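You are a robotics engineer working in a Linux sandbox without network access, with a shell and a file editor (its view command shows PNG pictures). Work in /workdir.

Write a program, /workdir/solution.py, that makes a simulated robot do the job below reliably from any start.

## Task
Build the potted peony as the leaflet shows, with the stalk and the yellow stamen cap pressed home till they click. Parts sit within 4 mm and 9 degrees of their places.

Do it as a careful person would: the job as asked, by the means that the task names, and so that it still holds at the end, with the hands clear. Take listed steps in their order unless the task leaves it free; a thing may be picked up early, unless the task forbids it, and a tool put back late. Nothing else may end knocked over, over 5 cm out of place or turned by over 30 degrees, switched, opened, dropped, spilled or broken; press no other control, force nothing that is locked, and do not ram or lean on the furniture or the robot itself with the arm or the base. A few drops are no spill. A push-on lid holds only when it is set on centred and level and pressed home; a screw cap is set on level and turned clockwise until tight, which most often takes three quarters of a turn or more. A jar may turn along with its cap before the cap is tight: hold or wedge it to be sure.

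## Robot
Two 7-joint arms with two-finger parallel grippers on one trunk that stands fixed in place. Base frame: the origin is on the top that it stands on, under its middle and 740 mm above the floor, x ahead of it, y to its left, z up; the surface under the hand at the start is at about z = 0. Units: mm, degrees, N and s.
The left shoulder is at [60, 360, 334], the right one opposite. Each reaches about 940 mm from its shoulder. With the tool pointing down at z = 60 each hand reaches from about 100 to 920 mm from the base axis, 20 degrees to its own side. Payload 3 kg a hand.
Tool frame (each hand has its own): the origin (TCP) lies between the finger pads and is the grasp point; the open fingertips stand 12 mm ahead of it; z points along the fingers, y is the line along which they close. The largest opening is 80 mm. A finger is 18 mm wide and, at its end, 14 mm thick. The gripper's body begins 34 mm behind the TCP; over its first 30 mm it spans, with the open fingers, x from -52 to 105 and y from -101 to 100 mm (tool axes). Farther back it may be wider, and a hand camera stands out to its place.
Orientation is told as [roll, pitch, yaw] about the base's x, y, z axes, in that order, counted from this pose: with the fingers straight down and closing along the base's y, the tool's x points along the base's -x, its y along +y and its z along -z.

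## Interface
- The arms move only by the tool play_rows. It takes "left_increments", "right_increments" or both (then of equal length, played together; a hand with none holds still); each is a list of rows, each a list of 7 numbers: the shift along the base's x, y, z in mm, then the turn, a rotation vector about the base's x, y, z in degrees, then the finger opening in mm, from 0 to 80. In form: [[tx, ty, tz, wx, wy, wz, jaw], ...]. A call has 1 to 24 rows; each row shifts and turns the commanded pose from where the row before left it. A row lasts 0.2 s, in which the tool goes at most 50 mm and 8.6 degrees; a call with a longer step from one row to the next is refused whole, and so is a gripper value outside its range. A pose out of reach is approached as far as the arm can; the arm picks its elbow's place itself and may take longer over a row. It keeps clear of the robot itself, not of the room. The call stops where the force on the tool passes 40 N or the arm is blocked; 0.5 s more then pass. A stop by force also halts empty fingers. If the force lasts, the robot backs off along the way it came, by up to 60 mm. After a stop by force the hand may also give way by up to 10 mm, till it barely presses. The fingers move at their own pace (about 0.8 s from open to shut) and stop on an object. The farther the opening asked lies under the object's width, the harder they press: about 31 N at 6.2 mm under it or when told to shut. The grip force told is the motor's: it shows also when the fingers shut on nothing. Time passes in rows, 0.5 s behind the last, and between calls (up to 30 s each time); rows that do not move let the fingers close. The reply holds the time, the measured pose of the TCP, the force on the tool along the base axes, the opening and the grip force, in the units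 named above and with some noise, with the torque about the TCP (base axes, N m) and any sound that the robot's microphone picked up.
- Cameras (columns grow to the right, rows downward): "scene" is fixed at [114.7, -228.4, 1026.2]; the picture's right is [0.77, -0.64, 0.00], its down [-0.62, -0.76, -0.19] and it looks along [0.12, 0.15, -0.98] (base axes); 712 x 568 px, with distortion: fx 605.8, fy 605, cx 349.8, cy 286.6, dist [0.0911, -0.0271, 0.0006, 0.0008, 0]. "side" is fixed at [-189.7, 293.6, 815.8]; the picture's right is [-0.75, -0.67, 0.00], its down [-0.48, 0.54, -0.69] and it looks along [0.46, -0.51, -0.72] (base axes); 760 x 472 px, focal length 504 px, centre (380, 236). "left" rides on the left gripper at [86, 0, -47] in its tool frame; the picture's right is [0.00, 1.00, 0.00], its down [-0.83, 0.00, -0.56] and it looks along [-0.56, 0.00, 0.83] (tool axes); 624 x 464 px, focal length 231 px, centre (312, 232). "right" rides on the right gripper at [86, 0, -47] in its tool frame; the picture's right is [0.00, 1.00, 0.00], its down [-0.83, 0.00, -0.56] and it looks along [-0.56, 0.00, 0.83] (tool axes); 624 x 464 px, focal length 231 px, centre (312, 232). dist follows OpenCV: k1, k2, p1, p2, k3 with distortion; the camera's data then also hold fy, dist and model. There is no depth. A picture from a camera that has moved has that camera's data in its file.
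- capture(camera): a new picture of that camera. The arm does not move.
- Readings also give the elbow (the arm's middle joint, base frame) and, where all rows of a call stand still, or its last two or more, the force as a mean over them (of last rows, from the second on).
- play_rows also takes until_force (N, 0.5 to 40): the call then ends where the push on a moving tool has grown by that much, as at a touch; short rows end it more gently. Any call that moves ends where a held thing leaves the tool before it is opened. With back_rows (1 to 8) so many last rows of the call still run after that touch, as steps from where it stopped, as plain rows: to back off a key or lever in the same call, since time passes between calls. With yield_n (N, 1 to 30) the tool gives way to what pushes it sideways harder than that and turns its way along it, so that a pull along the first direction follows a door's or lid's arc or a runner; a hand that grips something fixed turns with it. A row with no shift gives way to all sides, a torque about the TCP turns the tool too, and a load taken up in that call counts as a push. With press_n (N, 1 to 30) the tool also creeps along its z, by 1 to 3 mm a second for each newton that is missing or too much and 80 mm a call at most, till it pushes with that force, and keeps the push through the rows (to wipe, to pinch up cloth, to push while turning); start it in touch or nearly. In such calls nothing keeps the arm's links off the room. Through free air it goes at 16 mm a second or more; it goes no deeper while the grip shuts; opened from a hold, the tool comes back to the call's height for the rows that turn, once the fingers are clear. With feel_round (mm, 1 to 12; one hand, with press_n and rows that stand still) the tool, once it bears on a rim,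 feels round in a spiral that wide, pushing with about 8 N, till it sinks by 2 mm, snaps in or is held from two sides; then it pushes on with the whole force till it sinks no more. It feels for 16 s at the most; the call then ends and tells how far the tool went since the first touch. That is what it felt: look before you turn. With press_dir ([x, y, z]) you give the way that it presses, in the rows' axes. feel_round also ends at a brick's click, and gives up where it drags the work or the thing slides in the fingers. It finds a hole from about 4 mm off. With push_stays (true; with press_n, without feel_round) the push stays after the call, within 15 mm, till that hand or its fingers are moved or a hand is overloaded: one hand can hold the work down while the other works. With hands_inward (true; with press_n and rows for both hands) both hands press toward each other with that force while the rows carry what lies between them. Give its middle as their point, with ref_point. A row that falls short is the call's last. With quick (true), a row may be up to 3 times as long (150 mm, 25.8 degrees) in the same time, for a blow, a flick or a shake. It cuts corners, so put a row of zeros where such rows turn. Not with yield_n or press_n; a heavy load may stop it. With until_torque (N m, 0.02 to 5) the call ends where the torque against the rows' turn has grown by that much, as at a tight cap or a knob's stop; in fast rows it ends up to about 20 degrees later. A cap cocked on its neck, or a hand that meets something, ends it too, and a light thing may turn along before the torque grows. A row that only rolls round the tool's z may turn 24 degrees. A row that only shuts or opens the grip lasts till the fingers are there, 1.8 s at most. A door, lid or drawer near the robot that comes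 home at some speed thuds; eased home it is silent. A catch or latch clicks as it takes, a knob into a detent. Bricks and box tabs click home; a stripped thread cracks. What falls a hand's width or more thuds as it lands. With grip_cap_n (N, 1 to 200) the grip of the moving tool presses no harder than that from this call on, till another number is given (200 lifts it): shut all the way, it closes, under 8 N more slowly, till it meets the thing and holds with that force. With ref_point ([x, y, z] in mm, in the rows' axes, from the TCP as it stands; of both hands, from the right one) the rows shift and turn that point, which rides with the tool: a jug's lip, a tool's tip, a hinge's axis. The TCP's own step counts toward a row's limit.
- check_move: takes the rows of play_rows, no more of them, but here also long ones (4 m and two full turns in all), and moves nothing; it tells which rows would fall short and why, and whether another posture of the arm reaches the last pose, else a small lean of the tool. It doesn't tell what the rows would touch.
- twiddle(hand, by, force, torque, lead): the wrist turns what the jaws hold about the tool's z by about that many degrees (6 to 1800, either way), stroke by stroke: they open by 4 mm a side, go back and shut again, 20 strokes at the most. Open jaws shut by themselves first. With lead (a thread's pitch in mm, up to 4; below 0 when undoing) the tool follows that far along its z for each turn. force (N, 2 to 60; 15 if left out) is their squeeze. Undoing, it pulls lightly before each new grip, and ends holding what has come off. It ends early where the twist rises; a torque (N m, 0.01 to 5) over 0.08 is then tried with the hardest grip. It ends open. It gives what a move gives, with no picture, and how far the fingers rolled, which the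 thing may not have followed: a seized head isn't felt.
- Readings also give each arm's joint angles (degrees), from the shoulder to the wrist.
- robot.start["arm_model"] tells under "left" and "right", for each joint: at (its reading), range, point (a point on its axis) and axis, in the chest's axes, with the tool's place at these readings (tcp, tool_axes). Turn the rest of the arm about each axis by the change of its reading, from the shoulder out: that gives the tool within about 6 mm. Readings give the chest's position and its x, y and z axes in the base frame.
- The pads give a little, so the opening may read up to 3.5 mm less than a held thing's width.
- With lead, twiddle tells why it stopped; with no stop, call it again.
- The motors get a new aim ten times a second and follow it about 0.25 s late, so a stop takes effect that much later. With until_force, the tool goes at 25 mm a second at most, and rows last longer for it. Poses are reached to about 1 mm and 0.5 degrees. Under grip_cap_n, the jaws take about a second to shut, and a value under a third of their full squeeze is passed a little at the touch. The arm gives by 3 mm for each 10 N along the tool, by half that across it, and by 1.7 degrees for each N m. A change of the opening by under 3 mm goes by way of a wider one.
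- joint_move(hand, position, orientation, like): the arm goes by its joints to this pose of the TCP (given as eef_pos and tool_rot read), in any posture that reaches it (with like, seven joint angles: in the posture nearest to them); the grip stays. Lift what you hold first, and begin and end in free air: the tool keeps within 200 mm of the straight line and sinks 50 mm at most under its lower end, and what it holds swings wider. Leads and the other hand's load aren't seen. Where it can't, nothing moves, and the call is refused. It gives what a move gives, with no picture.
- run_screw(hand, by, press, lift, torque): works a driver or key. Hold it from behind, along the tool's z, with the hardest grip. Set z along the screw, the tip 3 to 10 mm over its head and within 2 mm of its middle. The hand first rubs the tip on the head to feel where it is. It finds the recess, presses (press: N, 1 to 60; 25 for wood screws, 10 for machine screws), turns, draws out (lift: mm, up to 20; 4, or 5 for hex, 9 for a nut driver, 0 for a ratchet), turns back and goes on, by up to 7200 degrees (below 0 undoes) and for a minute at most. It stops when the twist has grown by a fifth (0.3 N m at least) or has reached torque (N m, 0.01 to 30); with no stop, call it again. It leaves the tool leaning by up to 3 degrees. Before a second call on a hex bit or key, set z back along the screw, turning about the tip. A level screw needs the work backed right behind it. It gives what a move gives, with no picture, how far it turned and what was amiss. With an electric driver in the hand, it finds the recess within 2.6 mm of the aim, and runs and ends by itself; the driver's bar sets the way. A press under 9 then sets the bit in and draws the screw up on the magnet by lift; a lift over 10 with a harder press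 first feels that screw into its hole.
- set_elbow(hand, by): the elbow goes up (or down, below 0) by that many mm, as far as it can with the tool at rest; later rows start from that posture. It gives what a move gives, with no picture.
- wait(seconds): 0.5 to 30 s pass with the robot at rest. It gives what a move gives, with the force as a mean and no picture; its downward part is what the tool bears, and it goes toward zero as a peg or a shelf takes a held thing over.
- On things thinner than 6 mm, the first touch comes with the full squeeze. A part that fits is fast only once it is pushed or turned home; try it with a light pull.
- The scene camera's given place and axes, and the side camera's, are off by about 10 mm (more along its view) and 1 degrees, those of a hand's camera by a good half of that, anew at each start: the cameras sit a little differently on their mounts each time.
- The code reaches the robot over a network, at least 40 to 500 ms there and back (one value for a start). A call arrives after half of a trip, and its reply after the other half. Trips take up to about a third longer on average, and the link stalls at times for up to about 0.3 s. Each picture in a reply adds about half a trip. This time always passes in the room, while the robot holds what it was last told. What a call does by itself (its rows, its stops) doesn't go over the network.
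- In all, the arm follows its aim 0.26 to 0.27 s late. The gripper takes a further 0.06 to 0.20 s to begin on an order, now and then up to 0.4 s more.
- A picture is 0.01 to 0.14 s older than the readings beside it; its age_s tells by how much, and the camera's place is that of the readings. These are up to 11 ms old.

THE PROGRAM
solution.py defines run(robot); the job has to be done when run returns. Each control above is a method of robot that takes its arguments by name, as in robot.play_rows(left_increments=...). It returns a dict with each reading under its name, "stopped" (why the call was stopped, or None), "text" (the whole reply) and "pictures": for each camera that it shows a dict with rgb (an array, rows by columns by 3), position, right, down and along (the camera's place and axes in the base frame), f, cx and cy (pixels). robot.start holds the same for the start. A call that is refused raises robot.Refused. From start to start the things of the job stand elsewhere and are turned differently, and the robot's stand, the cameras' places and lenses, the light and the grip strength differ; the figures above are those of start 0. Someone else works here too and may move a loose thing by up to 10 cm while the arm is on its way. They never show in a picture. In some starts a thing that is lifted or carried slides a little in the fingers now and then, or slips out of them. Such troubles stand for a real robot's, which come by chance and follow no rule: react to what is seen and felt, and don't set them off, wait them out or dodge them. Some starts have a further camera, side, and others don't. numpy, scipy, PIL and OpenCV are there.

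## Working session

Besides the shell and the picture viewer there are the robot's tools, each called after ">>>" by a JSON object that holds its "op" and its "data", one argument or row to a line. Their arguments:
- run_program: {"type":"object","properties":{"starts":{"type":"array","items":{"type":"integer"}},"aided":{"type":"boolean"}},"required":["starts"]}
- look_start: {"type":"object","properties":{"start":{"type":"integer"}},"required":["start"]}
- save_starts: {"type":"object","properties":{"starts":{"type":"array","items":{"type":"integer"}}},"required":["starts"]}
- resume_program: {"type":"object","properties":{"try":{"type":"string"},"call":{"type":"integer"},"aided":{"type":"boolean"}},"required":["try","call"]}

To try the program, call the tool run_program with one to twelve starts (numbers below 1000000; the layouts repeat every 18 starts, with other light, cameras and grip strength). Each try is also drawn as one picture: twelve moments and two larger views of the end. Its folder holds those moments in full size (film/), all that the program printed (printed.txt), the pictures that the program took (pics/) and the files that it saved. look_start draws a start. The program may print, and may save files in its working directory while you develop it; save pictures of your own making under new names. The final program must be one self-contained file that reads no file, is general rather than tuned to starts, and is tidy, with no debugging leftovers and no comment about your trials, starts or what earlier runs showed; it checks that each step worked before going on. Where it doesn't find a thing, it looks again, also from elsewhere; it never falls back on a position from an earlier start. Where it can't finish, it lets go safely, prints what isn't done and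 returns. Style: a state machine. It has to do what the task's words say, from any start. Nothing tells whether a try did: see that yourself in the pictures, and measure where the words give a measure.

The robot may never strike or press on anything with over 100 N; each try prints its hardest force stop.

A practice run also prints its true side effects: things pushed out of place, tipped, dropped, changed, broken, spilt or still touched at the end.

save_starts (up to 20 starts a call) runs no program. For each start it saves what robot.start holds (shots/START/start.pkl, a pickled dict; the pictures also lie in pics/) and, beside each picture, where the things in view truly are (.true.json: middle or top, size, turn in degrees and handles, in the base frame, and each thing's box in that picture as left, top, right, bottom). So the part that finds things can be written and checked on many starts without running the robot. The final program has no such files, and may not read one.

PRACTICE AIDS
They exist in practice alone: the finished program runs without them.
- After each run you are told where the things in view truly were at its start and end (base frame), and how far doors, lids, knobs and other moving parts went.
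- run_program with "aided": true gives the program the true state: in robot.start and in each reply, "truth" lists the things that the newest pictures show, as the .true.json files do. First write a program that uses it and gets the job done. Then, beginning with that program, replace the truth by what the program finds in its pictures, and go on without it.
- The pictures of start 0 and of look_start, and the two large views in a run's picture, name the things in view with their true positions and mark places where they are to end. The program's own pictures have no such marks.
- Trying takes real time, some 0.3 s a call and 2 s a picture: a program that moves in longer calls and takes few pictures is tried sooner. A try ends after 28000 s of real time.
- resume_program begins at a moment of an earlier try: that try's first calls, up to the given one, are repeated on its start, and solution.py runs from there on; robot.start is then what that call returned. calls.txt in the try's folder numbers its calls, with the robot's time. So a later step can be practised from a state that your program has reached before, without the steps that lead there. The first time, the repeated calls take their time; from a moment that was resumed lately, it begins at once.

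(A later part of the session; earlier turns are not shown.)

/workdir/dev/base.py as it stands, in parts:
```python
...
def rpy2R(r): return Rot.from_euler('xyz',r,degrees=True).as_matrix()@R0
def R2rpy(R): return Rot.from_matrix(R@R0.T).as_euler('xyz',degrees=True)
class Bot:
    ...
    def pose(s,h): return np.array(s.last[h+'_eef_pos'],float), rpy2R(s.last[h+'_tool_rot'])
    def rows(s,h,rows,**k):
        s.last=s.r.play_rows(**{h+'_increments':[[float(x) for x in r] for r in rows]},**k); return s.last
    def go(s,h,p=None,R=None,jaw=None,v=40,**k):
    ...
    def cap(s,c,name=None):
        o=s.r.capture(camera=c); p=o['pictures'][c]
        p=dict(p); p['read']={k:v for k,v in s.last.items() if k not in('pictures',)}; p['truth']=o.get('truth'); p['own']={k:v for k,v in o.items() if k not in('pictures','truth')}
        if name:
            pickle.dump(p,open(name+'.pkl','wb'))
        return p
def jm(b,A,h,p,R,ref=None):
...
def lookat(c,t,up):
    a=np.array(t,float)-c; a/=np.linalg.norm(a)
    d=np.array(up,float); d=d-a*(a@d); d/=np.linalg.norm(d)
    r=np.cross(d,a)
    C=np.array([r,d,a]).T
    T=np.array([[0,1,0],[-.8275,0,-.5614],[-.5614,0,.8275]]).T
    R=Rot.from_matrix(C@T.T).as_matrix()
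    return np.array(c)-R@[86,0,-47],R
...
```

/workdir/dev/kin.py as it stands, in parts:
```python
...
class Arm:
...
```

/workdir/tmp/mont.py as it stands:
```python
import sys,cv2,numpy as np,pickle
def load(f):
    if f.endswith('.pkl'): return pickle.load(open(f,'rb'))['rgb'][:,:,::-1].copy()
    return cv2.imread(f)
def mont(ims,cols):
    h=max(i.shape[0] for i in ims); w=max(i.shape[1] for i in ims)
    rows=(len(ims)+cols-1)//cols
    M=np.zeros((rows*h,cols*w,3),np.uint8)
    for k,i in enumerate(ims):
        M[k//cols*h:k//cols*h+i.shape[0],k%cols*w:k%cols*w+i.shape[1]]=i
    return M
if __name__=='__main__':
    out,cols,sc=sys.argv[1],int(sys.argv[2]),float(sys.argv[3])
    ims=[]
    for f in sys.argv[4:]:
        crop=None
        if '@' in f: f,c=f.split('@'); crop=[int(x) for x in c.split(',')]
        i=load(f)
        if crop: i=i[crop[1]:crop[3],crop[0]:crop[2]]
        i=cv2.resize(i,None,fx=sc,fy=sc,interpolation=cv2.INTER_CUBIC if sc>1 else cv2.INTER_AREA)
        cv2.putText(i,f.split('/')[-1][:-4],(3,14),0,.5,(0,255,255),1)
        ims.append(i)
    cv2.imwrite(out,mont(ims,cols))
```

```bash
cd /workdir && python3 -c "
import json
for s in (17,0):
    t=json.load(open(f'shots/{s}/pics/000_scene.true.json'))
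    for x in (t if isinstance(t,list) else t.get('things',t)): print(x)
"; ls start0/pics; ls shots/17/pics
```

```text
{'name': 'weighted pot', 'centre': [345.0, 0.0, 41.0], 'size': [96.0, 91.0, 66.0], 'yaw': -90.0, 'tilt': 0, 'foot_top_z': [8.0, 74.0], 'box': [325, 307, 392, 378]}
{'name': 'large leaf spray', 'centre': [431.0, 180.0, 18.0], 'size': [110.0, 125.0, 20.0], 'yaw': -90.0, 'tilt': 0, 'foot_top_z': [8.0, 28.0], 'box': [204, 259, 281, 330]}
{'name': 'stem sleeve', 'centre': [261.0, 289.0, 13.0], 'size': [14.0, 14.0, 25.0], 'yaw': 170.0, 'tilt': 0, 'foot_top_z': [0.0, 25.0], 'box': [148, 392, 162, 406]}
{'name': 'small leaf spray', 'centre': [462.0, 43.0, 18.0], 'size': [80.0, 90.0, 19.0], 'yaw': -19.0, 'tilt': 0, 'foot_top_z': [8.0, 27.0], 'box': [299, 261, 354, 309]}
{'name': 'stem sleeve', 'centre': [386.0, -241.0, 21.0], 'size': [14.0, 14.0, 25.0], 'yaw': 6.0, 'tilt': 0, 'foot_top_z': [8.0, 33.0], 'box': [515, 329, 528, 344]}
{'name': 'calyx', 'centre': [248.0, 78.0, 15.0], 'size': [49.0, 50.0, 14.0], 'yaw': -113.0, 'tilt': 0, 'foot_top_z': [8.0, 22.0], 'box': [280, 397, 315, 431]}
{'name': 'large petal ring', 'centre': [435.0, -140.0, 24.0], 'size': [104.0, 106.0, 32.0], 'yaw': -90.0, 'tilt': 0, 'foot_top_z': [8.0, 41.0], 'box': [419, 270, 490, 332]}
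{'name': 'medium petal ring', 'centre': [298.0, -185.0, 24.0], 'size': [82.0, 84.0, 33.0], 'yaw': -170.0, 'tilt': 0, 'foot_top_z': [8.0, 41.0], 'box': [457, 359, 518, 416]}
{'name': 'small petal ring', 'centre': [155.0, 8.0, 14.0], 'size': [54.0, 56.0, 27.0], 'yaw': -29.0, 'tilt': 0, 'foot_top_z': [0.0, 27.0], 'box': [324, 462, 367, 503]}
{'name': 'flower stalk', 'centre': [482.0, -251.0, 113.0], 'size': [14.0, 14.0, 210.0], 'yaw': -90.0, 'tilt': 1, 'foot_top_z': [8.0, 218.0], 'box': [523, 204, 560, 279]}
{'name': 'stamen cap', 'centre': [440.0, -233.0, 18.0], 'size': [16.0, 16.0, 20.0], 'yaw': -87.0, 'tilt': 0, 'foot_top_z': [8.0, 28.0], 'box': [507, 298, 519, 312]}
{'name': 'leaflet', 'centre': [625.0, 0.0, 133.0], 'size': [420.0, 193.0, 265.0], 'yaw': -90.0, 'tilt': 0, 'foot_top_z': [0.0, 265.0], 'box': [222, 56, 524, 259]}
{'name': 'teal t-shirt', 'centre': [493.0, -472.0, 26.0], 'corners': [[413.0, -413.0, 14.0], [486.0, -587.0, 24.0], [598.0, -543.0, 19.0], [575.0, -395.0, 6.0]], 'top_z': 74.0, 'box': [597, 222, 715, 349]}
{'name': 'shirt basket', 'centre': [495.0, -480.0, 30.0], 'size': [270.0, 270.0, 60.0], 'yaw': -90.0, 'tilt': 0, 'foot_top_z': [0.0, 60.0], 'box': [575, 191, 715, 367]}
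{'name': 'folded teal t-shirt', 'centre': [450.0, 415.0, 31.0], 'size': [189.0, 229.0, 21.0], 'yaw': -89.0, 'tilt': 0, 'foot_top_z': [21.0, 42.0], 'box': [22, 216, 164, 343]}
{'name': 'peony board', 'centre': [365.0, 0.0, 18.0], 'size': [560.0, 290.0, 36.0], 'yaw': -90.0, 'tilt': 0, 'foot_top_z': [0.0, 36.0], 'box': [157, 254, 556, 452]}
{'name': 'weighted pot', 'centre': [264.0, -161.0, 41.0], 'size': [96.0, 91.0, 66.0], 'yaw': 142.0, 'tilt': 0, 'foot_top_z': [8.0, 74.0], 'box': [346, 294, 407, 356]}
{'name': 'large leaf spray', 'centre': [381.0, 130.0, 18.0], 'size': [110.0, 125.0, 20.0], 'yaw': -90.0, 'tilt': 0, 'foot_top_z': [8.0, 28.0], 'box': [273, 117, 340, 182]}
{'name': 'stem sleeve', 'centre': [365.0, -173.0, 21.0], 'size': [14.0, 14.0, 25.0], 'yaw': -142.0, 'tilt': 0, 'foot_top_z': [8.0, 33.0], 'box': [419, 292, 429, 303]}
{'name': 'small leaf spray', 'centre': [242.0, 156.0, 18.0], 'size': [80.0, 90.0, 19.0], 'yaw': -91.0, 'tilt': 0, 'foot_top_z': [8.0, 27.0], 'box': [213, 163, 261, 212]}
{'name': 'stem sleeve', 'centre': [157.0, 55.0, 6.0], 'size': [14.0, 14.0, 25.0], 'yaw': -86.0, 'tilt': 90, 'foot_top_z': [-3.0, 16.0], 'box': [236, 264, 252, 279]}
{'name': 'calyx', 'centre': [252.0, 51.0, 15.0], 'size': [49.0, 50.0, 14.0], 'yaw': 56.0, 'tilt': 0, 'foot_top_z': [8.0, 22.0], 'box': [275, 224, 304, 252]}
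{'name': 'large petal ring', 'centre': [296.0, -317.0, 24.0], 'size': [104.0, 106.0, 32.0], 'yaw': -4.0, 'tilt': 0, 'foot_top_z': [8.0, 41.0], 'box': [418, 358, 484, 427]}
{'name': 'medium petal ring', 'centre': [112.0, -34.0, 16.0], 'size': [82.0, 84.0, 33.0], 'yaw': 174.0, 'tilt': 0, 'foot_top_z': [0.0, 33.0], 'box': [227, 301, 279, 353]}
{'name': 'small petal ring', 'centre': [81.0, -156.0, 14.0], 'size': [54.0, 56.0, 27.0], 'yaw': 63.0, 'tilt': 0, 'foot_top_z': [0.0, 27.0], 'box': [265, 380, 301, 415]}
{'name': 'flower stalk', 'centre': [429.0, -299.0, 113.0], 'size': [14.0, 14.0, 210.0], 'yaw': -90.0, 'tilt': 1, 'foot_top_z': [8.0, 218.0], 'box': [503, 310, 547, 334]}
{'name': 'stamen cap', 'centre': [159.0, 138.0, 8.0], 'size': [16.0, 16.0, 20.0], 'yaw': -90.0, 'tilt': 90, 'foot_top_z': [-2.0, 17.0], 'box': [209, 227, 223, 240]}
{'name': 'leaflet', 'centre': [575.0, -50.0, 133.0], 'size': [420.0, 193.0, 265.0], 'yaw': -90.0, 'tilt': 0, 'foot_top_z': [0.0, 265.0], 'box': [352, 35, 655, 298]}
{'name': 'teal t-shirt', 'centre': [443.0, -522.0, 26.0], 'corners': [[363.0, -463.0, 14.0], [436.0, -636.0, 24.0], [549.0, -593.0, 19.0], [525.0, -445.0, 6.0]], 'top_z': 74.0, 'box': [554, 444, 601, 505]}
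{'name': 'shirt basket', 'centre': [445.0, -530.0, 30.0], 'size': [270.0, 270.0, 60.0], 'yaw': -90.0, 'tilt': 0, 'foot_top_z': [0.0, 60.0], 'box': [492, 387, 641, 573]}
{'name': 'peony board', 'centre': [315.0, -50.0, 18.0], 'size': [560.0, 290.0, 36.0], 'yaw': -90.0, 'tilt': 0, 'foot_top_z': [0.0, 36.0], 'box': [188, 96, 528, 449]}
000_left.json
000_left.png
000_right.json
000_right.png
000_scene.json
000_scene.png
000_side.json
000_side.png
000_left.json
000_left.png
000_left.true.json
000_right.json
000_right.png
000_right.true.json
000_scene.json
000_scene.png
000_scene.true.json
000_side.json
000_side.png
000_side.true.json
```

```bash
cd /workdir && python3 tmp/mont.py tmp/a.png 2 1.5 runs/002_start0/leaf_230_0.pkl runs/002_start0/leaf_150_0.pkl runs/002_start0/leaf_150_-90.pkl runs/002_start0/leaf_all.pkl
```

```text
(no output)
```

View /workdir/tmp/a.png

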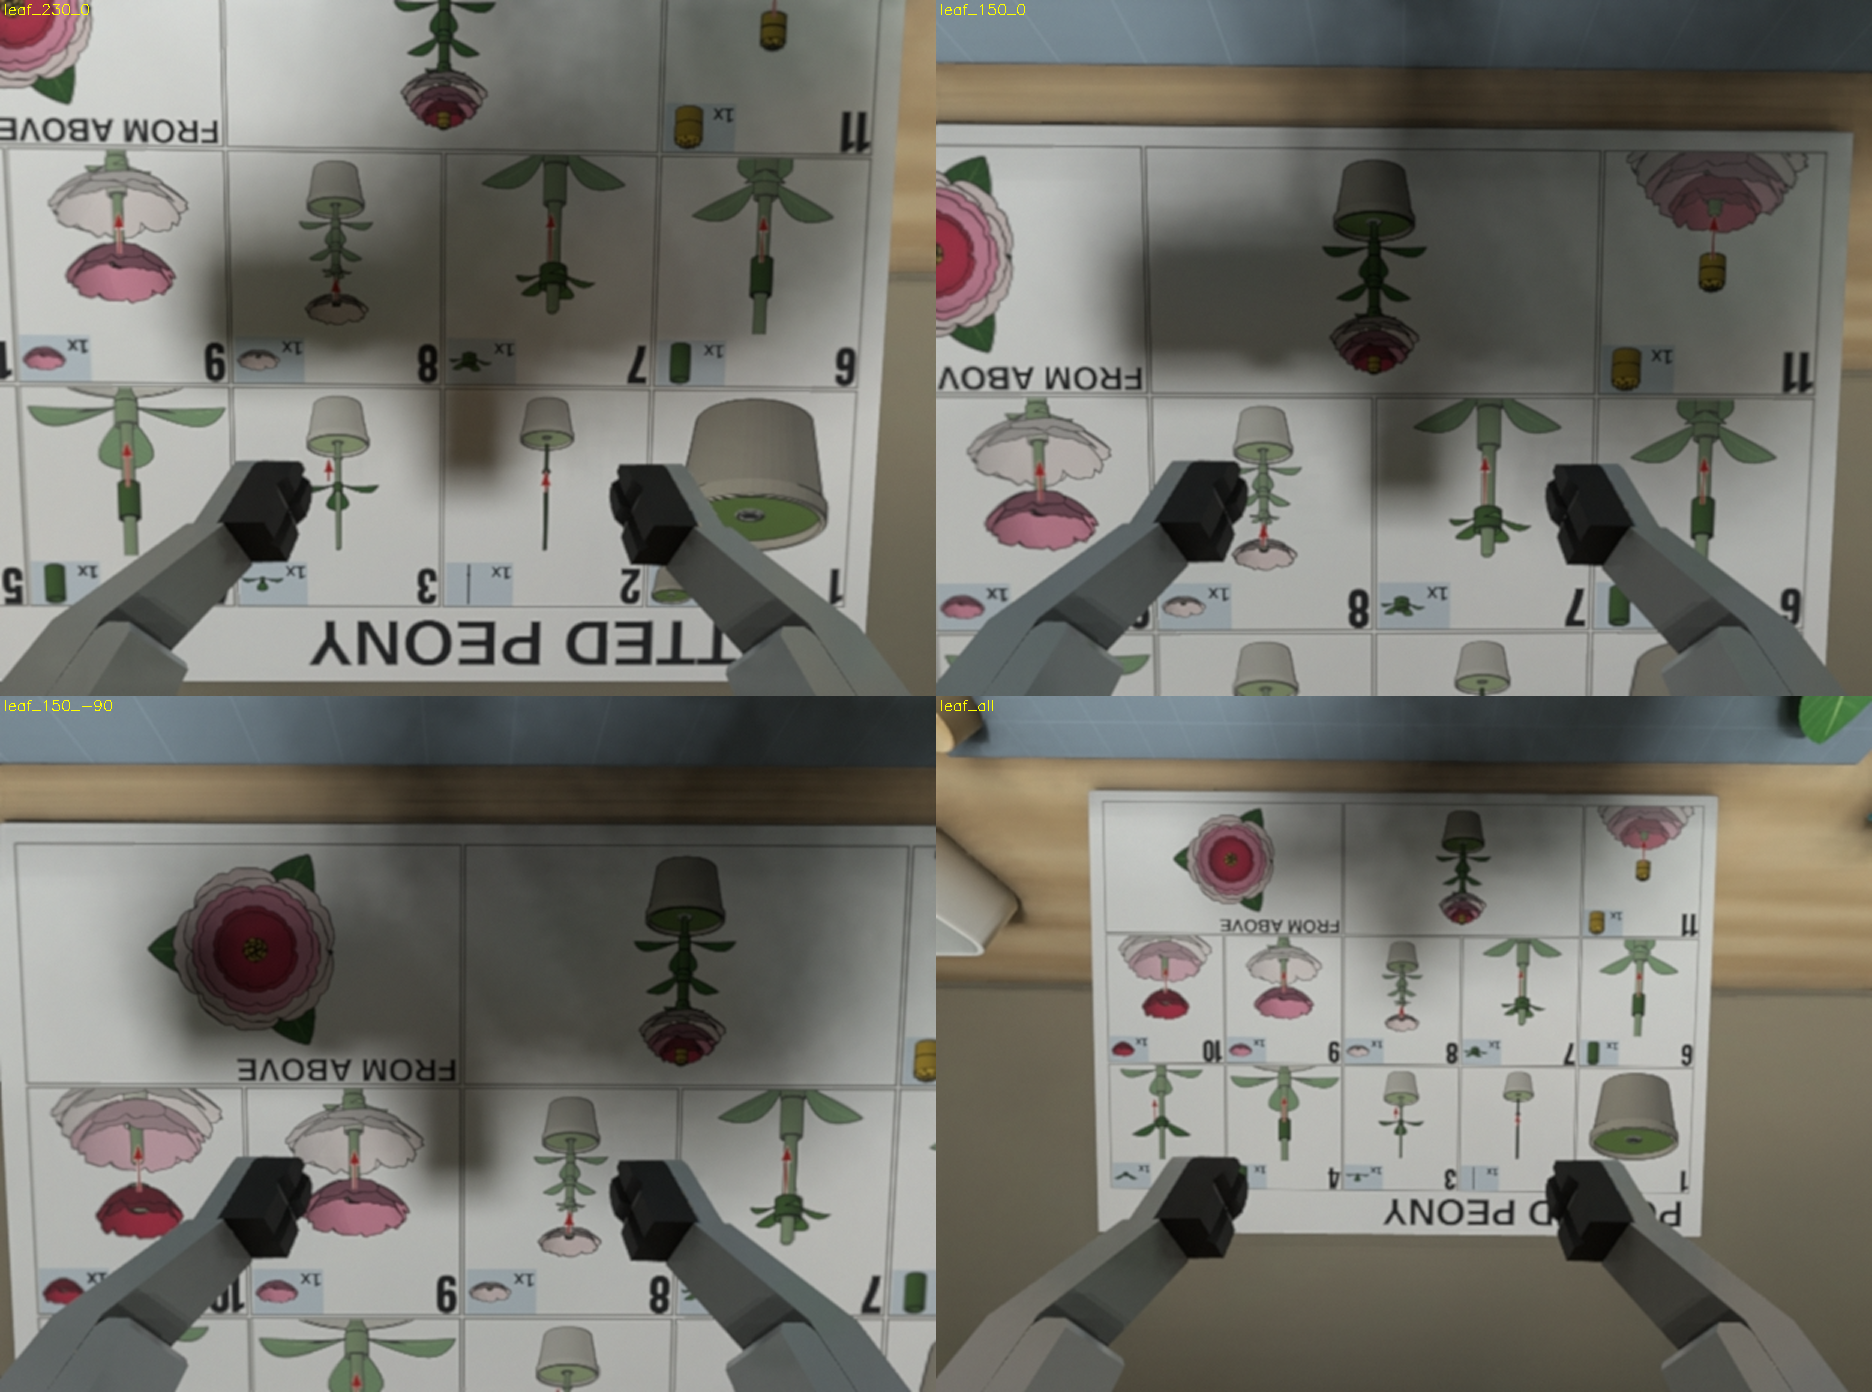

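View /workdir/start0/pics/000_scene.png

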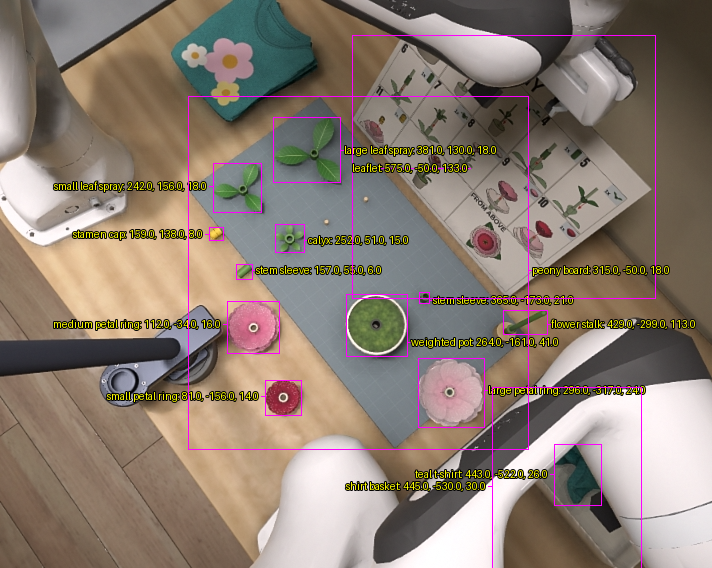

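```bash
cd /workdir && cat > dev/x8.py <<'EOF'
def fine(b,h,p,R=None):
    for i in range(3):
        if np.linalg.norm(b.pose(h)[0]-p)<0.35: break
        b.go(h,p,R)
BIAS={'left':np.array([.85,.3,-.5]),'right':np.array([-.25,.7,.2])}
park={'left':[400,400,380],'right':[400,-350,380]}
def T(b,h,name,nm=None):
    p=b.cap(h,nm); t=[t for t in p['truth'] if t['name']==name]
    return t[0] if t else None
def pinch(b,h,name,foot,yaw,sg,rho,r0,h0,op,tag):
    t=T(b,h,name); c=np.array([*t['centre'][:2],foot])+BIAS[h]
    R1=rpy2R([0,0,yaw]); u=R1[:,1]*sg
    a=-np.sin(np.radians(rho))*u+np.array([0,0,-np.cos(np.radians(rho))])
    R=np.array([R1[:,0],np.cross(a,R1[:,0]),a]).T
    p=c+u*r0+[0,0,h0]
    b.go(h,p-a*50,R,jaw=op); b.go(h,p-a*16,R); 
    d=(p-b.pose(h)[0])/8
    b.rows(h,[[*d,0,0,0,op]]*8,until_force=3)
    print(tag,'rho',rho,'r0',r0,'h0',h0,'before',t['centre'],t['yaw'],t['tilt'],'u',np.round(u,2),'short',np.round(b.pose(h)[0]-p,1),b.last['stopped'] and 'STOP')
    b.cap(h,tag+'_0')
    b.jaw[h]=0; b.rows(h,[[0]*7]); t=T(b,h,name,tag+'_1')
    print('   shut',b.last[h+'_opening'],b.last[h+'_finger_force'],b.last[h+'_force'],t['centre'],t['yaw'],t['tilt'])
    p1=b.pose(h)[0]
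    b.go(h,p1+[0,0,40],v=10); b.rows(h,[[0]*7]*3); t=T(b,h,name,tag+'_2')
    print('   up  ',b.last[h+'_opening'],b.last[h+'_finger_force'],b.last[h+'_force'],np.array(t['centre'])-[0,0,40],t['yaw'],t['tilt'])
    b.rows(h,[[0,0,40,0,0,0,0],[0,0,-40,0,0,0,0]]*3+[[0]*7]*2); t=T(b,h,name)
    print('   shk ',b.last[h+'_opening'],b.last[h+'_finger_force'],b.last[h+'_force'],np.array(t['centre'])-[0,0,40],t['yaw'],t['tilt'])
    b.go(h,p1,v=5,until_force=3); b.jaw[h]=op; b.rows(h,[[0]*6+[op]]*3)
    b.go(h,b.pose(h)[0]-a*50)
def run(robot):
    b=Bot(robot); d=pickle.load(open('/workdir/shots/17/start.pkl','rb')) if 'arm_model' not in robot.start else robot.start
    A={h:Arm(h,d) for h in('left','right')}
    h='right'
    jm(b,A,h,[230,-280,300],rpy2R([0,0,45]))
    for tag,p,yaw in (('mr',[298,-185,8],45),('mr2',[298,-185,8],80)):
        u=np.array([np.cos(np.radians(yaw)),np.sin(np.radians(yaw)),0])
        c=np.array(p)-u*130+[0,0,50]
        q,R=lookat(c,c+u*100+[0,0,-5],[0,0,-1])
        print(q,R2rpy(R))
    jm(b,A,h,[298,-185,300],rpy2R([0,0,0])); b.go(h,[298,-185,90])
    n='medium petal ring'
    pinch(b,h,n,8,0,-1,0,34,36,30,'m0')
    pinch(b,h,n,8,0,-1,20,36,31,30,'m1')
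    pinch(b,h,n,8,0,-1,28,36,30,26,'m2')
    b.go(h,[298,-185,150],rpy2R([0,0,0]))
    b.go(h,[400,-140,150],rpy2R([0,0,-90]))
    n='large petal ring'
    pinch(b,h,n,8,-90,-1,0,44,36,30,'l0')
    pinch(b,h,n,8,-90,-1,20,45,31,30,'l1')
    pinch(b,h,n,8,-90,-1,28,45,30,26,'l2')
EOF
cat dev/base.py dev/kin.py dev/x8.py > solution.py; python3 - <<'EOF'
import sys; sys.path.insert(0,'/workdir/dev')
from base import *
print(rpy2R([0,0,-90]),rpy2R([0,0,0]))
EOF
```

```text
[[-2.22044605e-16  1.00000000e+00  0.00000000e+00]
 [ 1.00000000e+00  2.22044605e-16  0.00000000e+00]
 [ 0.00000000e+00  0.00000000e+00 -1.00000000e+00]] [[-1.  0.  0.]
 [ 0.  1.  0.]
 [ 0.  0. -1.]]
```

```bash
cd /workdir && sed -i 's/b.go(h,\[400,-140,150\],rpy2R(\[0,0,-90\]))/b.go(h,[400,-160,150],rpy2R([0,0,76]))/; s/pinch(b,h,n,8,-90,-1,/pinch(b,h,n,8,76,1,/' dev/x8.py && python3 - <<'EOF'
s=open('/workdir/dev/x8.py').read()
a=s.index("    jm(b,A,h,[230,-280,300]"); e=s.index("    jm(b,A,h,[298,-185,300]")
open('/workdir/dev/x8.py','w').write(s[:a]+s[e:])
EOF
cat dev/base.py dev/kin.py dev/x8.py > solution.py
```

```text
(no output)
```

>>> {"op": "resume_program", "data": {
  "try": "006_start17",
  "call": 145,
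  "aided": true
}}

```text
start 17: the program ran to its end; ended at 236 s after 94 calls; force stops 0; side effects: none; picture: runs/009_start17/film.png
truly, at the start (base frame, mm): weighted pot middle [345.0, 0.0, 41.0], turned -90.0 degrees; large leaf spray middle [431.0, 180.0, 18.0], turned -90.0 degrees; stem sleeve middle [261.0, 289.0, 13.0], turned 170.0 degrees; small leaf spray middle [462.0, 43.0, 18.0], turned -19.0 degrees; stem sleeve middle [386.0, -241.0, 21.0], turned 6.0 degrees; calyx middle [248.0, 78.0, 15.0], turned -113.0 degrees; large petal ring middle [435.0, -140.0, 24.0], turned -90.0 degrees; medium petal ring middle [298.0, -185.0, 24.0], turned -170.0 degrees; small petal ring middle [155.0, 8.0, 14.0], turned -29.0 degrees; flower stalk middle [482.0, -251.0, 113.0], turned -90.0 degrees; stamen cap middle [440.0, -233.0, 18.0], turned -87.0 degrees; leaflet middle [625.0, 0.0, 133.0], turned -90.0 degrees; teal t-shirt middle [493.0, -472.0, 26.0]; shirt basket middle [495.0, -480.0, 30.0], turned -90.0 degrees; folded teal t-shirt middle [450.0, 415.0, 31.0], turned -89.0 degrees; peony board middle [365.0, 0.0, 18.0], turned -90.0 degrees
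truly, at the end (base frame, mm): weighted pot middle [345.0, 0.0, 41.0], turned -90.0 degrees; large leaf spray middle [431.0, 180.0, 18.0], turned -90.0 degrees; stem sleeve middle [261.0, 289.0, 13.0], turned 170.0 degrees; small leaf spray middle [462.0, 43.0, 18.0], turned -19.0 degrees; stem sleeve middle [386.0, -241.0, 21.0], turned 6.0 degrees; calyx middle [248.0, 78.0, 15.0], turned -113.0 degrees; large petal ring middle [435.0, -140.0, 24.0], turned -90.0 degrees; medium petal ring middle [282.0, -161.0, 24.0], turned -105.0 degrees; small petal ring middle [155.0, 8.0, 14.0], turned -29.0 degrees; flower stalk middle [345.0, 0.0, 149.0], turned -90.0 degrees; stamen cap middle [440.0, -233.0, 18.0], turned -87.0 degrees; peony board middle [365.0, 0.0, 18.0], turned -90.0 degrees; leaflet middle [625.0, 0.0, 133.0], turned -90.0 degrees; folded teal t-shirt middle [450.0, 415.0, 31.0], turned -89.0 degrees; folded teal t-shirt middle [460.0, 419.0, 10.0], turned -91.0 degrees; teal t-shirt middle [493.0, -472.0, 26.0]
m0 rho 0 r0 34 h0 36 before [298.0, -185.0, 24.0] -170.0 0 u [-0. -1. -0.] short [-0.4 -0.9  0.7] None
   shut 0.1 16.8 [0.3, 0.5, -0.2] [288.0, -172.0, 26.0] -103.0 13
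   up   0.1 16.6 [-0.4, -0.5, -0.5] [ 287. -169.  -16.] -103.0 0
   shk  0.1 16.3 [0.2, -0.1, -0.2] [ 287. -169.  -16.] -103.0 0
m1 rho 20 r0 36 h0 31 before [285.0, -149.0, 24.0] -101.0 0 u [-0. -1. -0.] short [-0.6  0.3  0.2] None
   shut 13.2 21.9 [-0.8, 0.8, 4.1] [286.0, -148.0, 25.0] -103.0 3
   up   9.7 22.3 [0.3, 0.1, -0.7] [ 284. -151.   11.] -103.0 23
   shk  9.7 22.0 [-0.6, 0.0, -0.7] [ 285. -152.   47.] -103.0 23
STOP stopped in row 14 (right hand): the force on the tool changed by as much as was asked; the commanded pose now lies on the row's line, as far along as the tool got
m2 rho 28 r0 36 h0 30 before [282.0, -156.0, 24.0] -101.0 0 u [-0. -1. -0.] short [-0.6 -1.1 -0.3] None
   shut 12.3 22.0 [-0.7, 0.4, 3.8] [283.0, -156.0, 25.0] -104.0 3
   up   10.2 22.0 [-0.6, 0.0, -0.5] [ 283. -159.   17.] -106.0 14
   shk  10.2 21.9 [0.1, -0.4, -0.5] [ 283. -158.   18.] -106.0 15
STOP stopped in row 8 (right hand): the force on the tool changed by as much as was asked; the commanded pose now lies on the row's line, as far along as the tool got
l0 rho 0 r0 44 h0 36 before [435.0, -140.0, 24.0] -90.0 0 u [-0.97  0.24  0.  ] short [-44.7 -34.1  66.3] None
   shut 0.0 16.4 [0.1, -0.2, -0.6] [435.0, -140.0, 24.0] -90.0 0
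   up   0.0 16.9 [0.8, 0.1, -0.3] [ 435. -140.  -16.] -90.0 0
   shk  0.0 16.7 [0.5, -1.1, -0.3] [ 435. -140.  -16.] -90.0 0
l1 rho 20 r0 45 h0 31 before [435.0, -140.0, 24.0] -90.0 0 u [-0.97  0.24  0.  ] short [-32.1 -26.2  82.8] None
   shut 0.0 17.3 [0.1, 0.2, -0.5] [435.0, -140.0, 24.0] -90.0 0
   up   0.0 17.3 [0.1, 0.6, -0.2] [ 435. -140.  -16.] -90.0 0
   shk  0.0 17.5 [0.2, -0.6, -0.1] [ 435. -140.  -16.] -90.0 0
l2 rho 28 r0 45 h0 30 before [435.0, -140.0, 24.0] -90.0 0 u [-0.97  0.24  0.  ] short [-39.7 -19.   97. ] None
   shut 0.0 17.6 [0.9, 0.2, 0.1] [435.0, -140.0, 24.0] -90.0 0
   up   0.0 17.4 [0.0, -0.1, -0.4] [ 435. -140.  -16.] -90.0 0
   shk  0.0 17.2 [-0.4, 0.2, 0.1] [ 435. -140.  -16.] -90.0 0
```

```bash
cd /workdir && R=runs/009_start17; C=@130,150,500,464; python3 tmp/mont.py tmp/a.png 3 1.5 $R/m0_0.pkl$C $R/m0_1.pkl$C $R/m0_2.pkl$C $R/m1_0.pkl$C $R/m1_1.pkl$C $R/m1_2.pkl$C $R/m2_0.pkl$C $R/m2_1.pkl$C $R/m2_2.pkl$C
```

```text
(no output)
```

View /workdir/tmp/a.png

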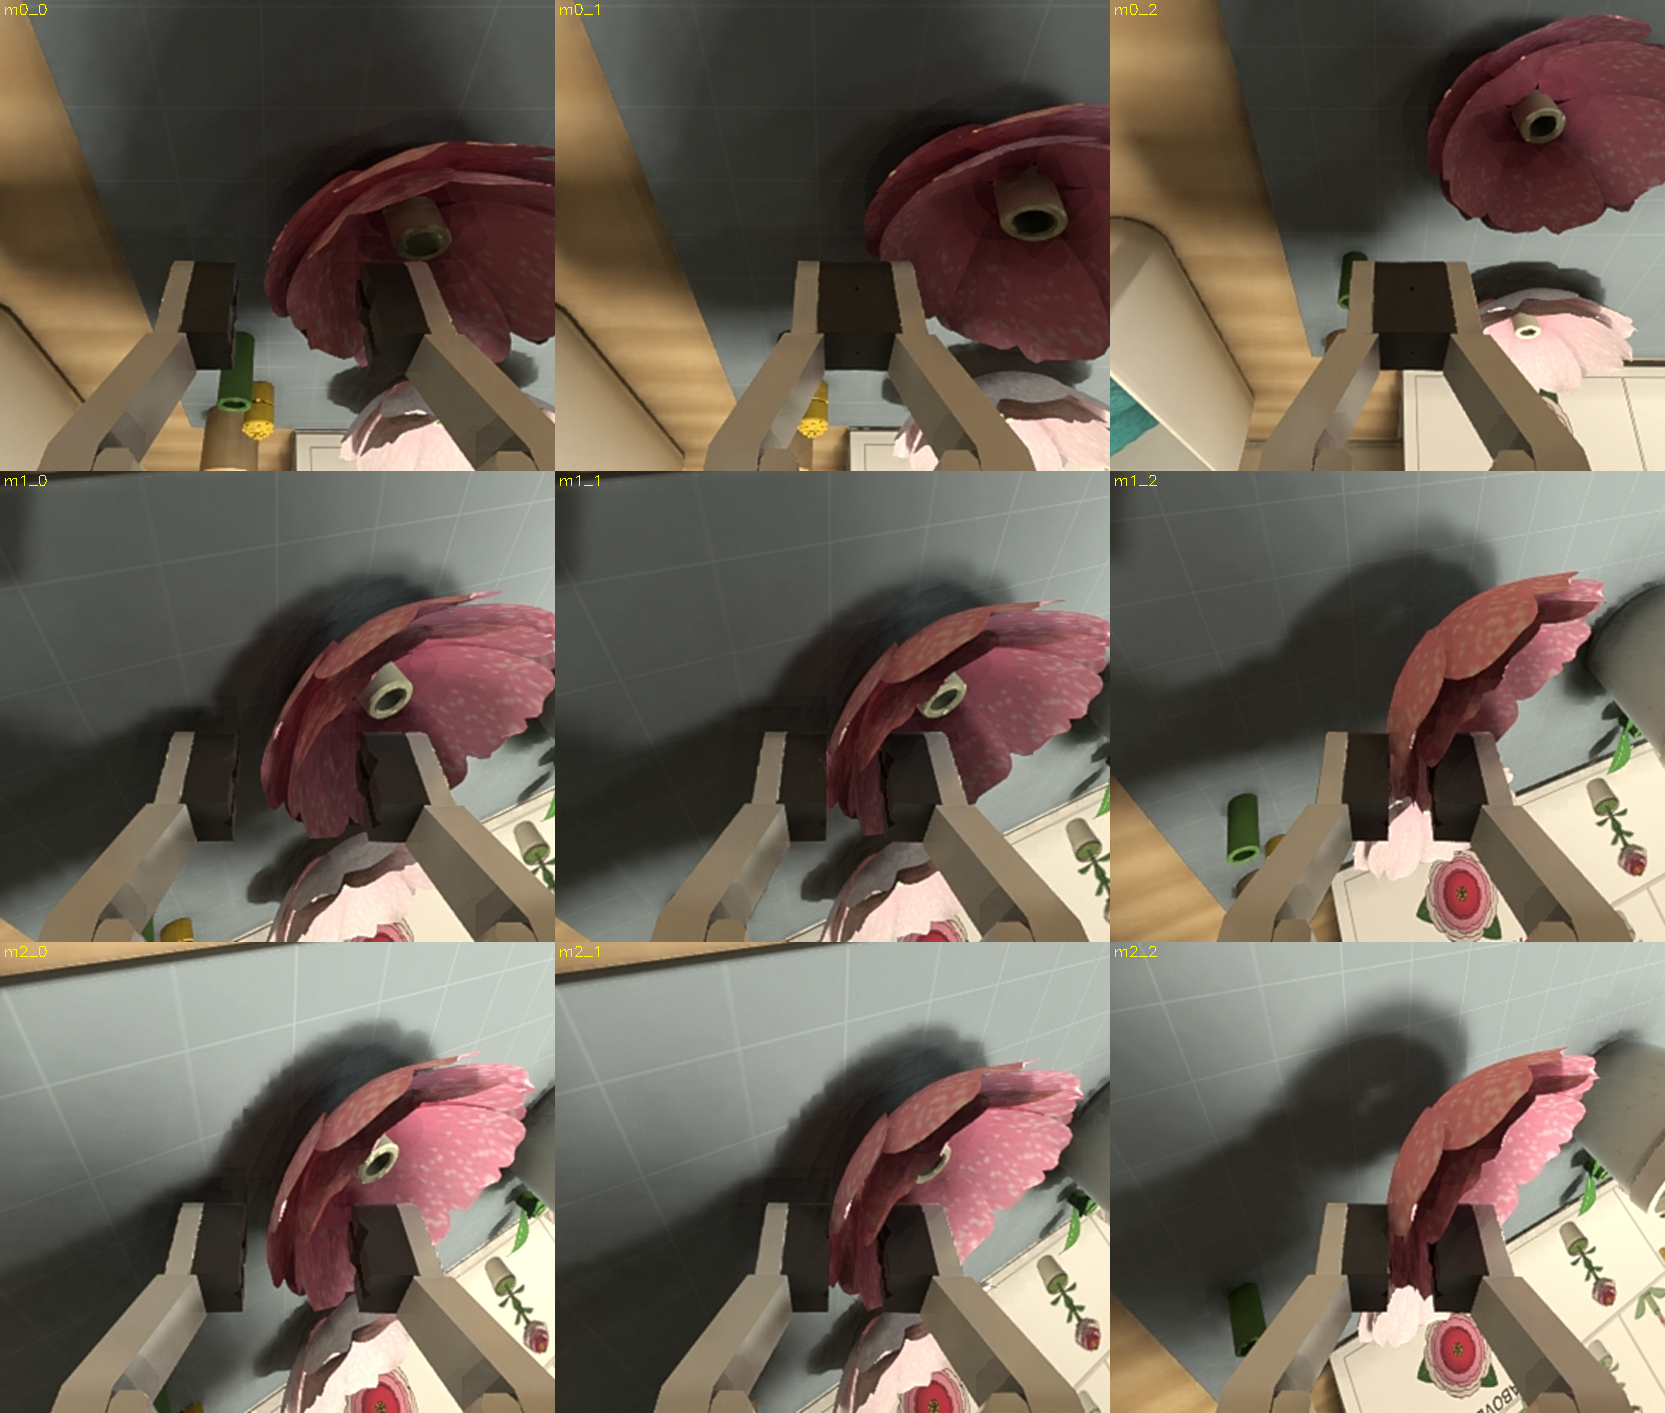

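```bash
cd /workdir && cat > dev/x9.py <<'EOF'
BIAS={'left':np.array([.85,.3,-.5]),'right':np.array([-.25,.7,.2])}
park={'left':[400,400,380],'right':[400,-350,380]}
def T(b,h,name,nm=None):
    p=b.cap(h,nm); t=[t for t in p['truth'] if t['name']==name]
    return t[0] if t else dict(centre=[0,0,0],yaw=0,tilt=-1)
def D(a): return np.array([np.cos(np.radians(a)),np.sin(np.radians(a)),0])
def test(b,A,h,name,p,R,op,tag,extra=0,jmv=True):
    a=R[:,2]; p=p+BIAS[h]; b.jaw[h]=op
    if jmv:
        b.go(h,b.pose(h)[0]*[1,1,0]+[0,0,330]); jm(b,A,h,(p-a*50)*[1,1,0]+[0,0,330],R)
    b.go(h,p-a*50,R,jaw=op); b.go(h,p-a*20,R); t=T(b,h,name)
    d=(p+a*extra-b.pose(h)[0])/12
    b.rows(h,[[*d,0,0,0,op]]*12,until_force=2)
    print(tag,'before',t['centre'],t['yaw'],t['tilt'],'short',np.round(b.pose(h)[0]-p,1),b.last['stopped'] and 'STOP')
    b.cap(h,tag+'_0')
    b.jaw[h]=0; b.rows(h,[[0]*7]); t=T(b,h,name,tag+'_1')
    print('   shut',b.last[h+'_opening'],b.last[h+'_finger_force'],b.last[h+'_force'],t['centre'],t['yaw'],t['tilt'])
    p1=b.pose(h)[0]
    b.go(h,p1+[0,0,40],v=10); b.rows(h,[[0]*7]*3); t=T(b,h,name,tag+'_2')
    print('   up  ',b.last[h+'_opening'],b.last[h+'_force'],np.array(t['centre'])-[0,0,40],t['yaw'],t['tilt'])
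    b.rows(h,[[0,0,40,0,0,0,0],[0,0,-40,0,0,0,0]]*3+[[0]*7]*2); t=T(b,h,name)
    print('   shk ',b.last[h+'_opening'],np.array(t['centre'])-[0,0,40],t['yaw'],t['tilt'])
    b.go(h,p1,v=5,until_force=3); b.jaw[h]=op; b.rows(h,[[0]*6+[op]]*3)
    b.go(h,b.pose(h)[0]-a*50)
    return T(b,h,name)
def rim(yaw,sg,rho):
    R1=rpy2R([0,0,yaw]); u=R1[:,1]*sg
    a=-np.sin(np.radians(rho))*u+np.array([0,0,-np.cos(np.radians(rho))])
    return np.array([R1[:,0],np.cross(a,R1[:,0]),a]).T,u
def run(robot):
    b=Bot(robot); d=pickle.load(open('/workdir/shots/17/start.pkl','rb')) if 'arm_model' not in robot.start else robot.start
    A={h:Arm(h,d) for h in('left','right')}
    h='left'
    n='large leaf spray'; c=np.array([429.7,195.6,8])
    test(b,A,h,n,c+[0,0,21],rpy2R([0,0,120]),17,'lla',extra=3)
    test(b,A,h,n,c+D(150)*42+[0,0,20],rpy2R([0,0,-30]),56,'llb')
    n='small leaf spray'; c=np.array([451,46.9,8])
    test(b,A,h,n,c+[0,0,21],rpy2R([0,0,71]),17,'sla',extra=3)
    test(b,A,h,n,c+D(101)*31+[0,0,20],rpy2R([0,0,101]),46,'slb')
    n='calyx'; c=np.array([248.5,80.3,8])
    test(b,A,h,n,c+D(31)*3+[0,0,15],rpy2R([0,0,-59]),68,'caa')
    b.go(h,b.pose(h)[0]*[1,1,0]+[0,0,330]); jm(b,A,h,park[h],rpy2R([0,0,0]))
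    h='right'
    n='small petal ring'; c=np.array([155,8,0])
    test(b,A,h,n,c+[0,0,24],rpy2R([0,0,90]),72,'sra')
    n='large petal ring'; c=np.array([435.5,-140,8])
    for i,(rho,r0,h0) in enumerate(((28,45,30),(22,45,31),(33,45,30))):
        R,u=rim(76,1,rho)
        t=test(b,A,h,n,c+u*r0+[0,0,h0],R,28,f'l{i}',jmv=i==0); c[:2]=t['centre'][:2]
EOF
cat dev/base.py dev/kin.py dev/x9.py > solution.py
```

```text
(no output)
```

>>> {"op": "resume_program", "data": {
  "try": "006_start17",
  "call": 145,
  "aided": true
}}

```text
start 17: the program ran to its end; ended at 332 s after 160 calls; force stops 0; side effects: none; picture: runs/010_start17/film.png
truly, at the start (base frame, mm): weighted pot middle [345.0, 0.0, 41.0], turned -90.0 degrees; large leaf spray middle [431.0, 180.0, 18.0], turned -90.0 degrees; stem sleeve middle [261.0, 289.0, 13.0], turned 170.0 degrees; small leaf spray middle [462.0, 43.0, 18.0], turned -19.0 degrees; stem sleeve middle [386.0, -241.0, 21.0], turned 6.0 degrees; calyx middle [248.0, 78.0, 15.0], turned -113.0 degrees; large petal ring middle [435.0, -140.0, 24.0], turned -90.0 degrees; medium petal ring middle [298.0, -185.0, 24.0], turned -170.0 degrees; small petal ring middle [155.0, 8.0, 14.0], turned -29.0 degrees; flower stalk middle [482.0, -251.0, 113.0], turned -90.0 degrees; stamen cap middle [440.0, -233.0, 18.0], turned -87.0 degrees; leaflet middle [625.0, 0.0, 133.0], turned -90.0 degrees; teal t-shirt middle [493.0, -472.0, 26.0]; shirt basket middle [495.0, -480.0, 30.0], turned -90.0 degrees; folded teal t-shirt middle [450.0, 415.0, 31.0], turned -89.0 degrees; peony board middle [365.0, 0.0, 18.0], turned -90.0 degrees
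truly, at the end (base frame, mm): weighted pot middle [345.0, 0.0, 41.0], turned -90.0 degrees; large leaf spray middle [430.0, 180.0, 18.0], turned -91.0 degrees; stem sleeve middle [261.0, 289.0, 13.0], turned 170.0 degrees; small leaf spray middle [463.0, 43.0, 18.0], turned -19.0 degrees; stem sleeve middle [386.0, -241.0, 21.0], turned 6.0 degrees; calyx middle [249.0, 80.0, 15.0], turned -113.0 degrees; large petal ring middle [445.0, -141.0, 24.0], turned -108.0 degrees; medium petal ring middle [298.0, -185.0, 24.0], turned -170.0 degrees; small petal ring middle [153.0, 6.0, 14.0], turned -32.0 degrees; flower stalk middle [345.0, 0.0, 149.0], turned -90.0 degrees; stamen cap middle [440.0, -233.0, 18.0], turned -87.0 degrees; peony board middle [365.0, 0.0, 18.0], turned -90.0 degrees; leaflet middle [625.0, 0.0, 133.0], turned -90.0 degrees; folded teal t-shirt middle [450.0, 415.0, 31.0], turned -89.0 degrees; teal t-shirt middle [493.0, -472.0, 26.0]; folded teal t-shirt middle [460.0, 419.0, 10.0], turned -91.0 degrees
  33.6 [431. 180.  17.] -91.0 0
sla before [462.0, 43.0, 18.0] -19.0 0 short [ 1.4 -0.7  7.8] STOP
   shut 0.2 17.5 [-0.8, 0.2, 0.1] [463.0, 43.0, 18.0] -19.0 0
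   up   0.2 [-0.4, 0.0, 0.3] [463.  43. -22.] -19.0 0
   shk  0.2 [463.  43. -22.] -19.0 0
STOP stopped in row 7 (left hand): the arm was blocked (forearm on something outside); the commanded pose is now the measured one
STOP stopped in row 2 (left hand): the arm was blocked (forearm on something outside); the commanded pose is now the measured one
slb before [463.0, 43.0, 18.0] -19.0 0 short [ 5.7 -6.3 61.5] STOP
   shut 0.0 17.3 [0.1, 0.2, -0.1] [463.0, 43.0, 18.0] -19.0 0
   up   0.0 [0.4, -0.6, 0.3] [463.  43. -22.] -19.0 0
   shk  0.0 [463.  43. -22.] -19.0 0
caa before [248.0, 78.0, 15.0] -113.0 0 short [ 0.2  0.4 -0.2] None
   shut 46.2 21.5 [-0.5, -0.3, -0.1] [249.0, 79.0, 15.0] -113.0 1
   up   46.2 [0.7, -0.3, -0.6] [248.  79.  15.] -113.0 1
   shk  45.9 [248.  78.  14.] -113.0 1
sra before [155.0, 8.0, 14.0] -29.0 0 short [-1.1 -1.   0.1] None
   shut 53.4 21.9 [-0.5, -0.8, 0.2] [153.0, 9.0, 14.0] -30.0 0
   up   53.4 [-1.0, -0.1, -0.5] [152.   8.  13.] -30.0 0
   shk  53.0 [153.   7.  14.] -32.0 3
STOP stopped in row 9 (right hand): the force on the tool changed by as much as was asked; the commanded pose now lies on the row's line, as far along as the tool got
l0 before [435.0, -140.0, 24.0] -90.0 0 short [-0.6  0.7 -0.4] None
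   shut 14.8 22.9 [1.0, 0.0, 2.6] [436.0, -141.0, 24.0] -90.0 1
   up   12.1 [1.0, -0.9, -0.3] [ 433. -141.   10.] -91.0 18
   shk  12.1 [ 432. -140.   10.] -91.0 18
STOP stopped in row 7 (right hand): the force on the tool changed by as much as was asked; the commanded pose now lies on the row's line, as far along as the tool got
l1 before [429.0, -139.0, 24.0] -92.0 0 short [-0.1  0.2 -0.1] None
   shut 15.1 22.5 [-0.6, -0.5, 2.5] [430.0, -139.0, 24.0] -92.0 1
STOP stopped in row 5 (right hand): the held thing left the tool; the commanded pose is now the measured one
   up   0.0 [0.0, 0.1, 0.8] [ 440. -141.  -16.] -108.0 0
   shk  0.0 [ 440. -141.  -16.] -108.0 0
l2 before [452.0, -144.0, 24.0] -108.0 0 short [-1.3  0.2  0. ] None
   shut 13.2 22.5 [0.8, 0.1, 2.1] [454.0, -142.0, 25.0] -104.0 8
   up   10.6 [-0.2, 0.2, -0.7] [ 451. -142.   12.] -103.0 19
   shk  10.6 [ 452. -142.   12.] -103.0 19
STOP stopped in row 7 (right hand): the force on the tool changed by as much as was asked; the commanded pose now lies on the row's line, as far along as the tool got
```

```bash
cd /workdir && head -12 runs/010_start17/printed.txt; R=runs/010_start17; C=@130,170,500,464; python3 tmp/mont.py tmp/a.png 4 1.25 $R/lla_0.pkl$C $R/lla_2.pkl$C $R/llb_0.pkl$C $R/llb_2.pkl$C $R/caa_0.pkl$C $R/caa_2.pkl$C $R/sra_0.pkl$C $R/sra_2.pkl$C $R/l0_0.pkl$C $R/l0_2.pkl$C $R/l1_1.pkl$C $R/l2_2.pkl$C
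```

```text
lla before [431.0, 180.0, 18.0] -90.0 0 short [0.1 0.4 7.8] STOP
   shut 0.0 17.1 [0.2, -0.5, 0.3] [431.0, 180.0, 18.0] -90.0 0
   up   0.0 [0.2, 0.9, -0.4] [431. 180. -22.] -90.0 0
   shk  0.0 [431. 180. -22.] -90.0 0
STOP stopped in row 9 (left hand): the force on the tool changed by as much as was asked; the commanded pose now lies on the row's line, as far along as the tool got
llb before [431.0, 180.0, 18.0] -90.0 0 short [ 0.3 -0.4  0.8] None
   shut 33.6 21.6 [-0.7, 0.6, 0.4] [431.0, 180.0, 18.0] -91.0 0
   up   33.6 [0.1, -0.6, 0.0] [430. 180.  18.] -91.0 0
   shk  33.6 [431. 180.  17.] -91.0 0
sla before [462.0, 43.0, 18.0] -19.0 0 short [ 1.4 -0.7  7.8] STOP
   shut 0.2 17.5 [-0.8, 0.2, 0.1] [463.0, 43.0, 18.0] -19.0 0
   up   0.2 [-0.4, 0.0, 0.3] [463.  43. -22.] -19.0 0
```

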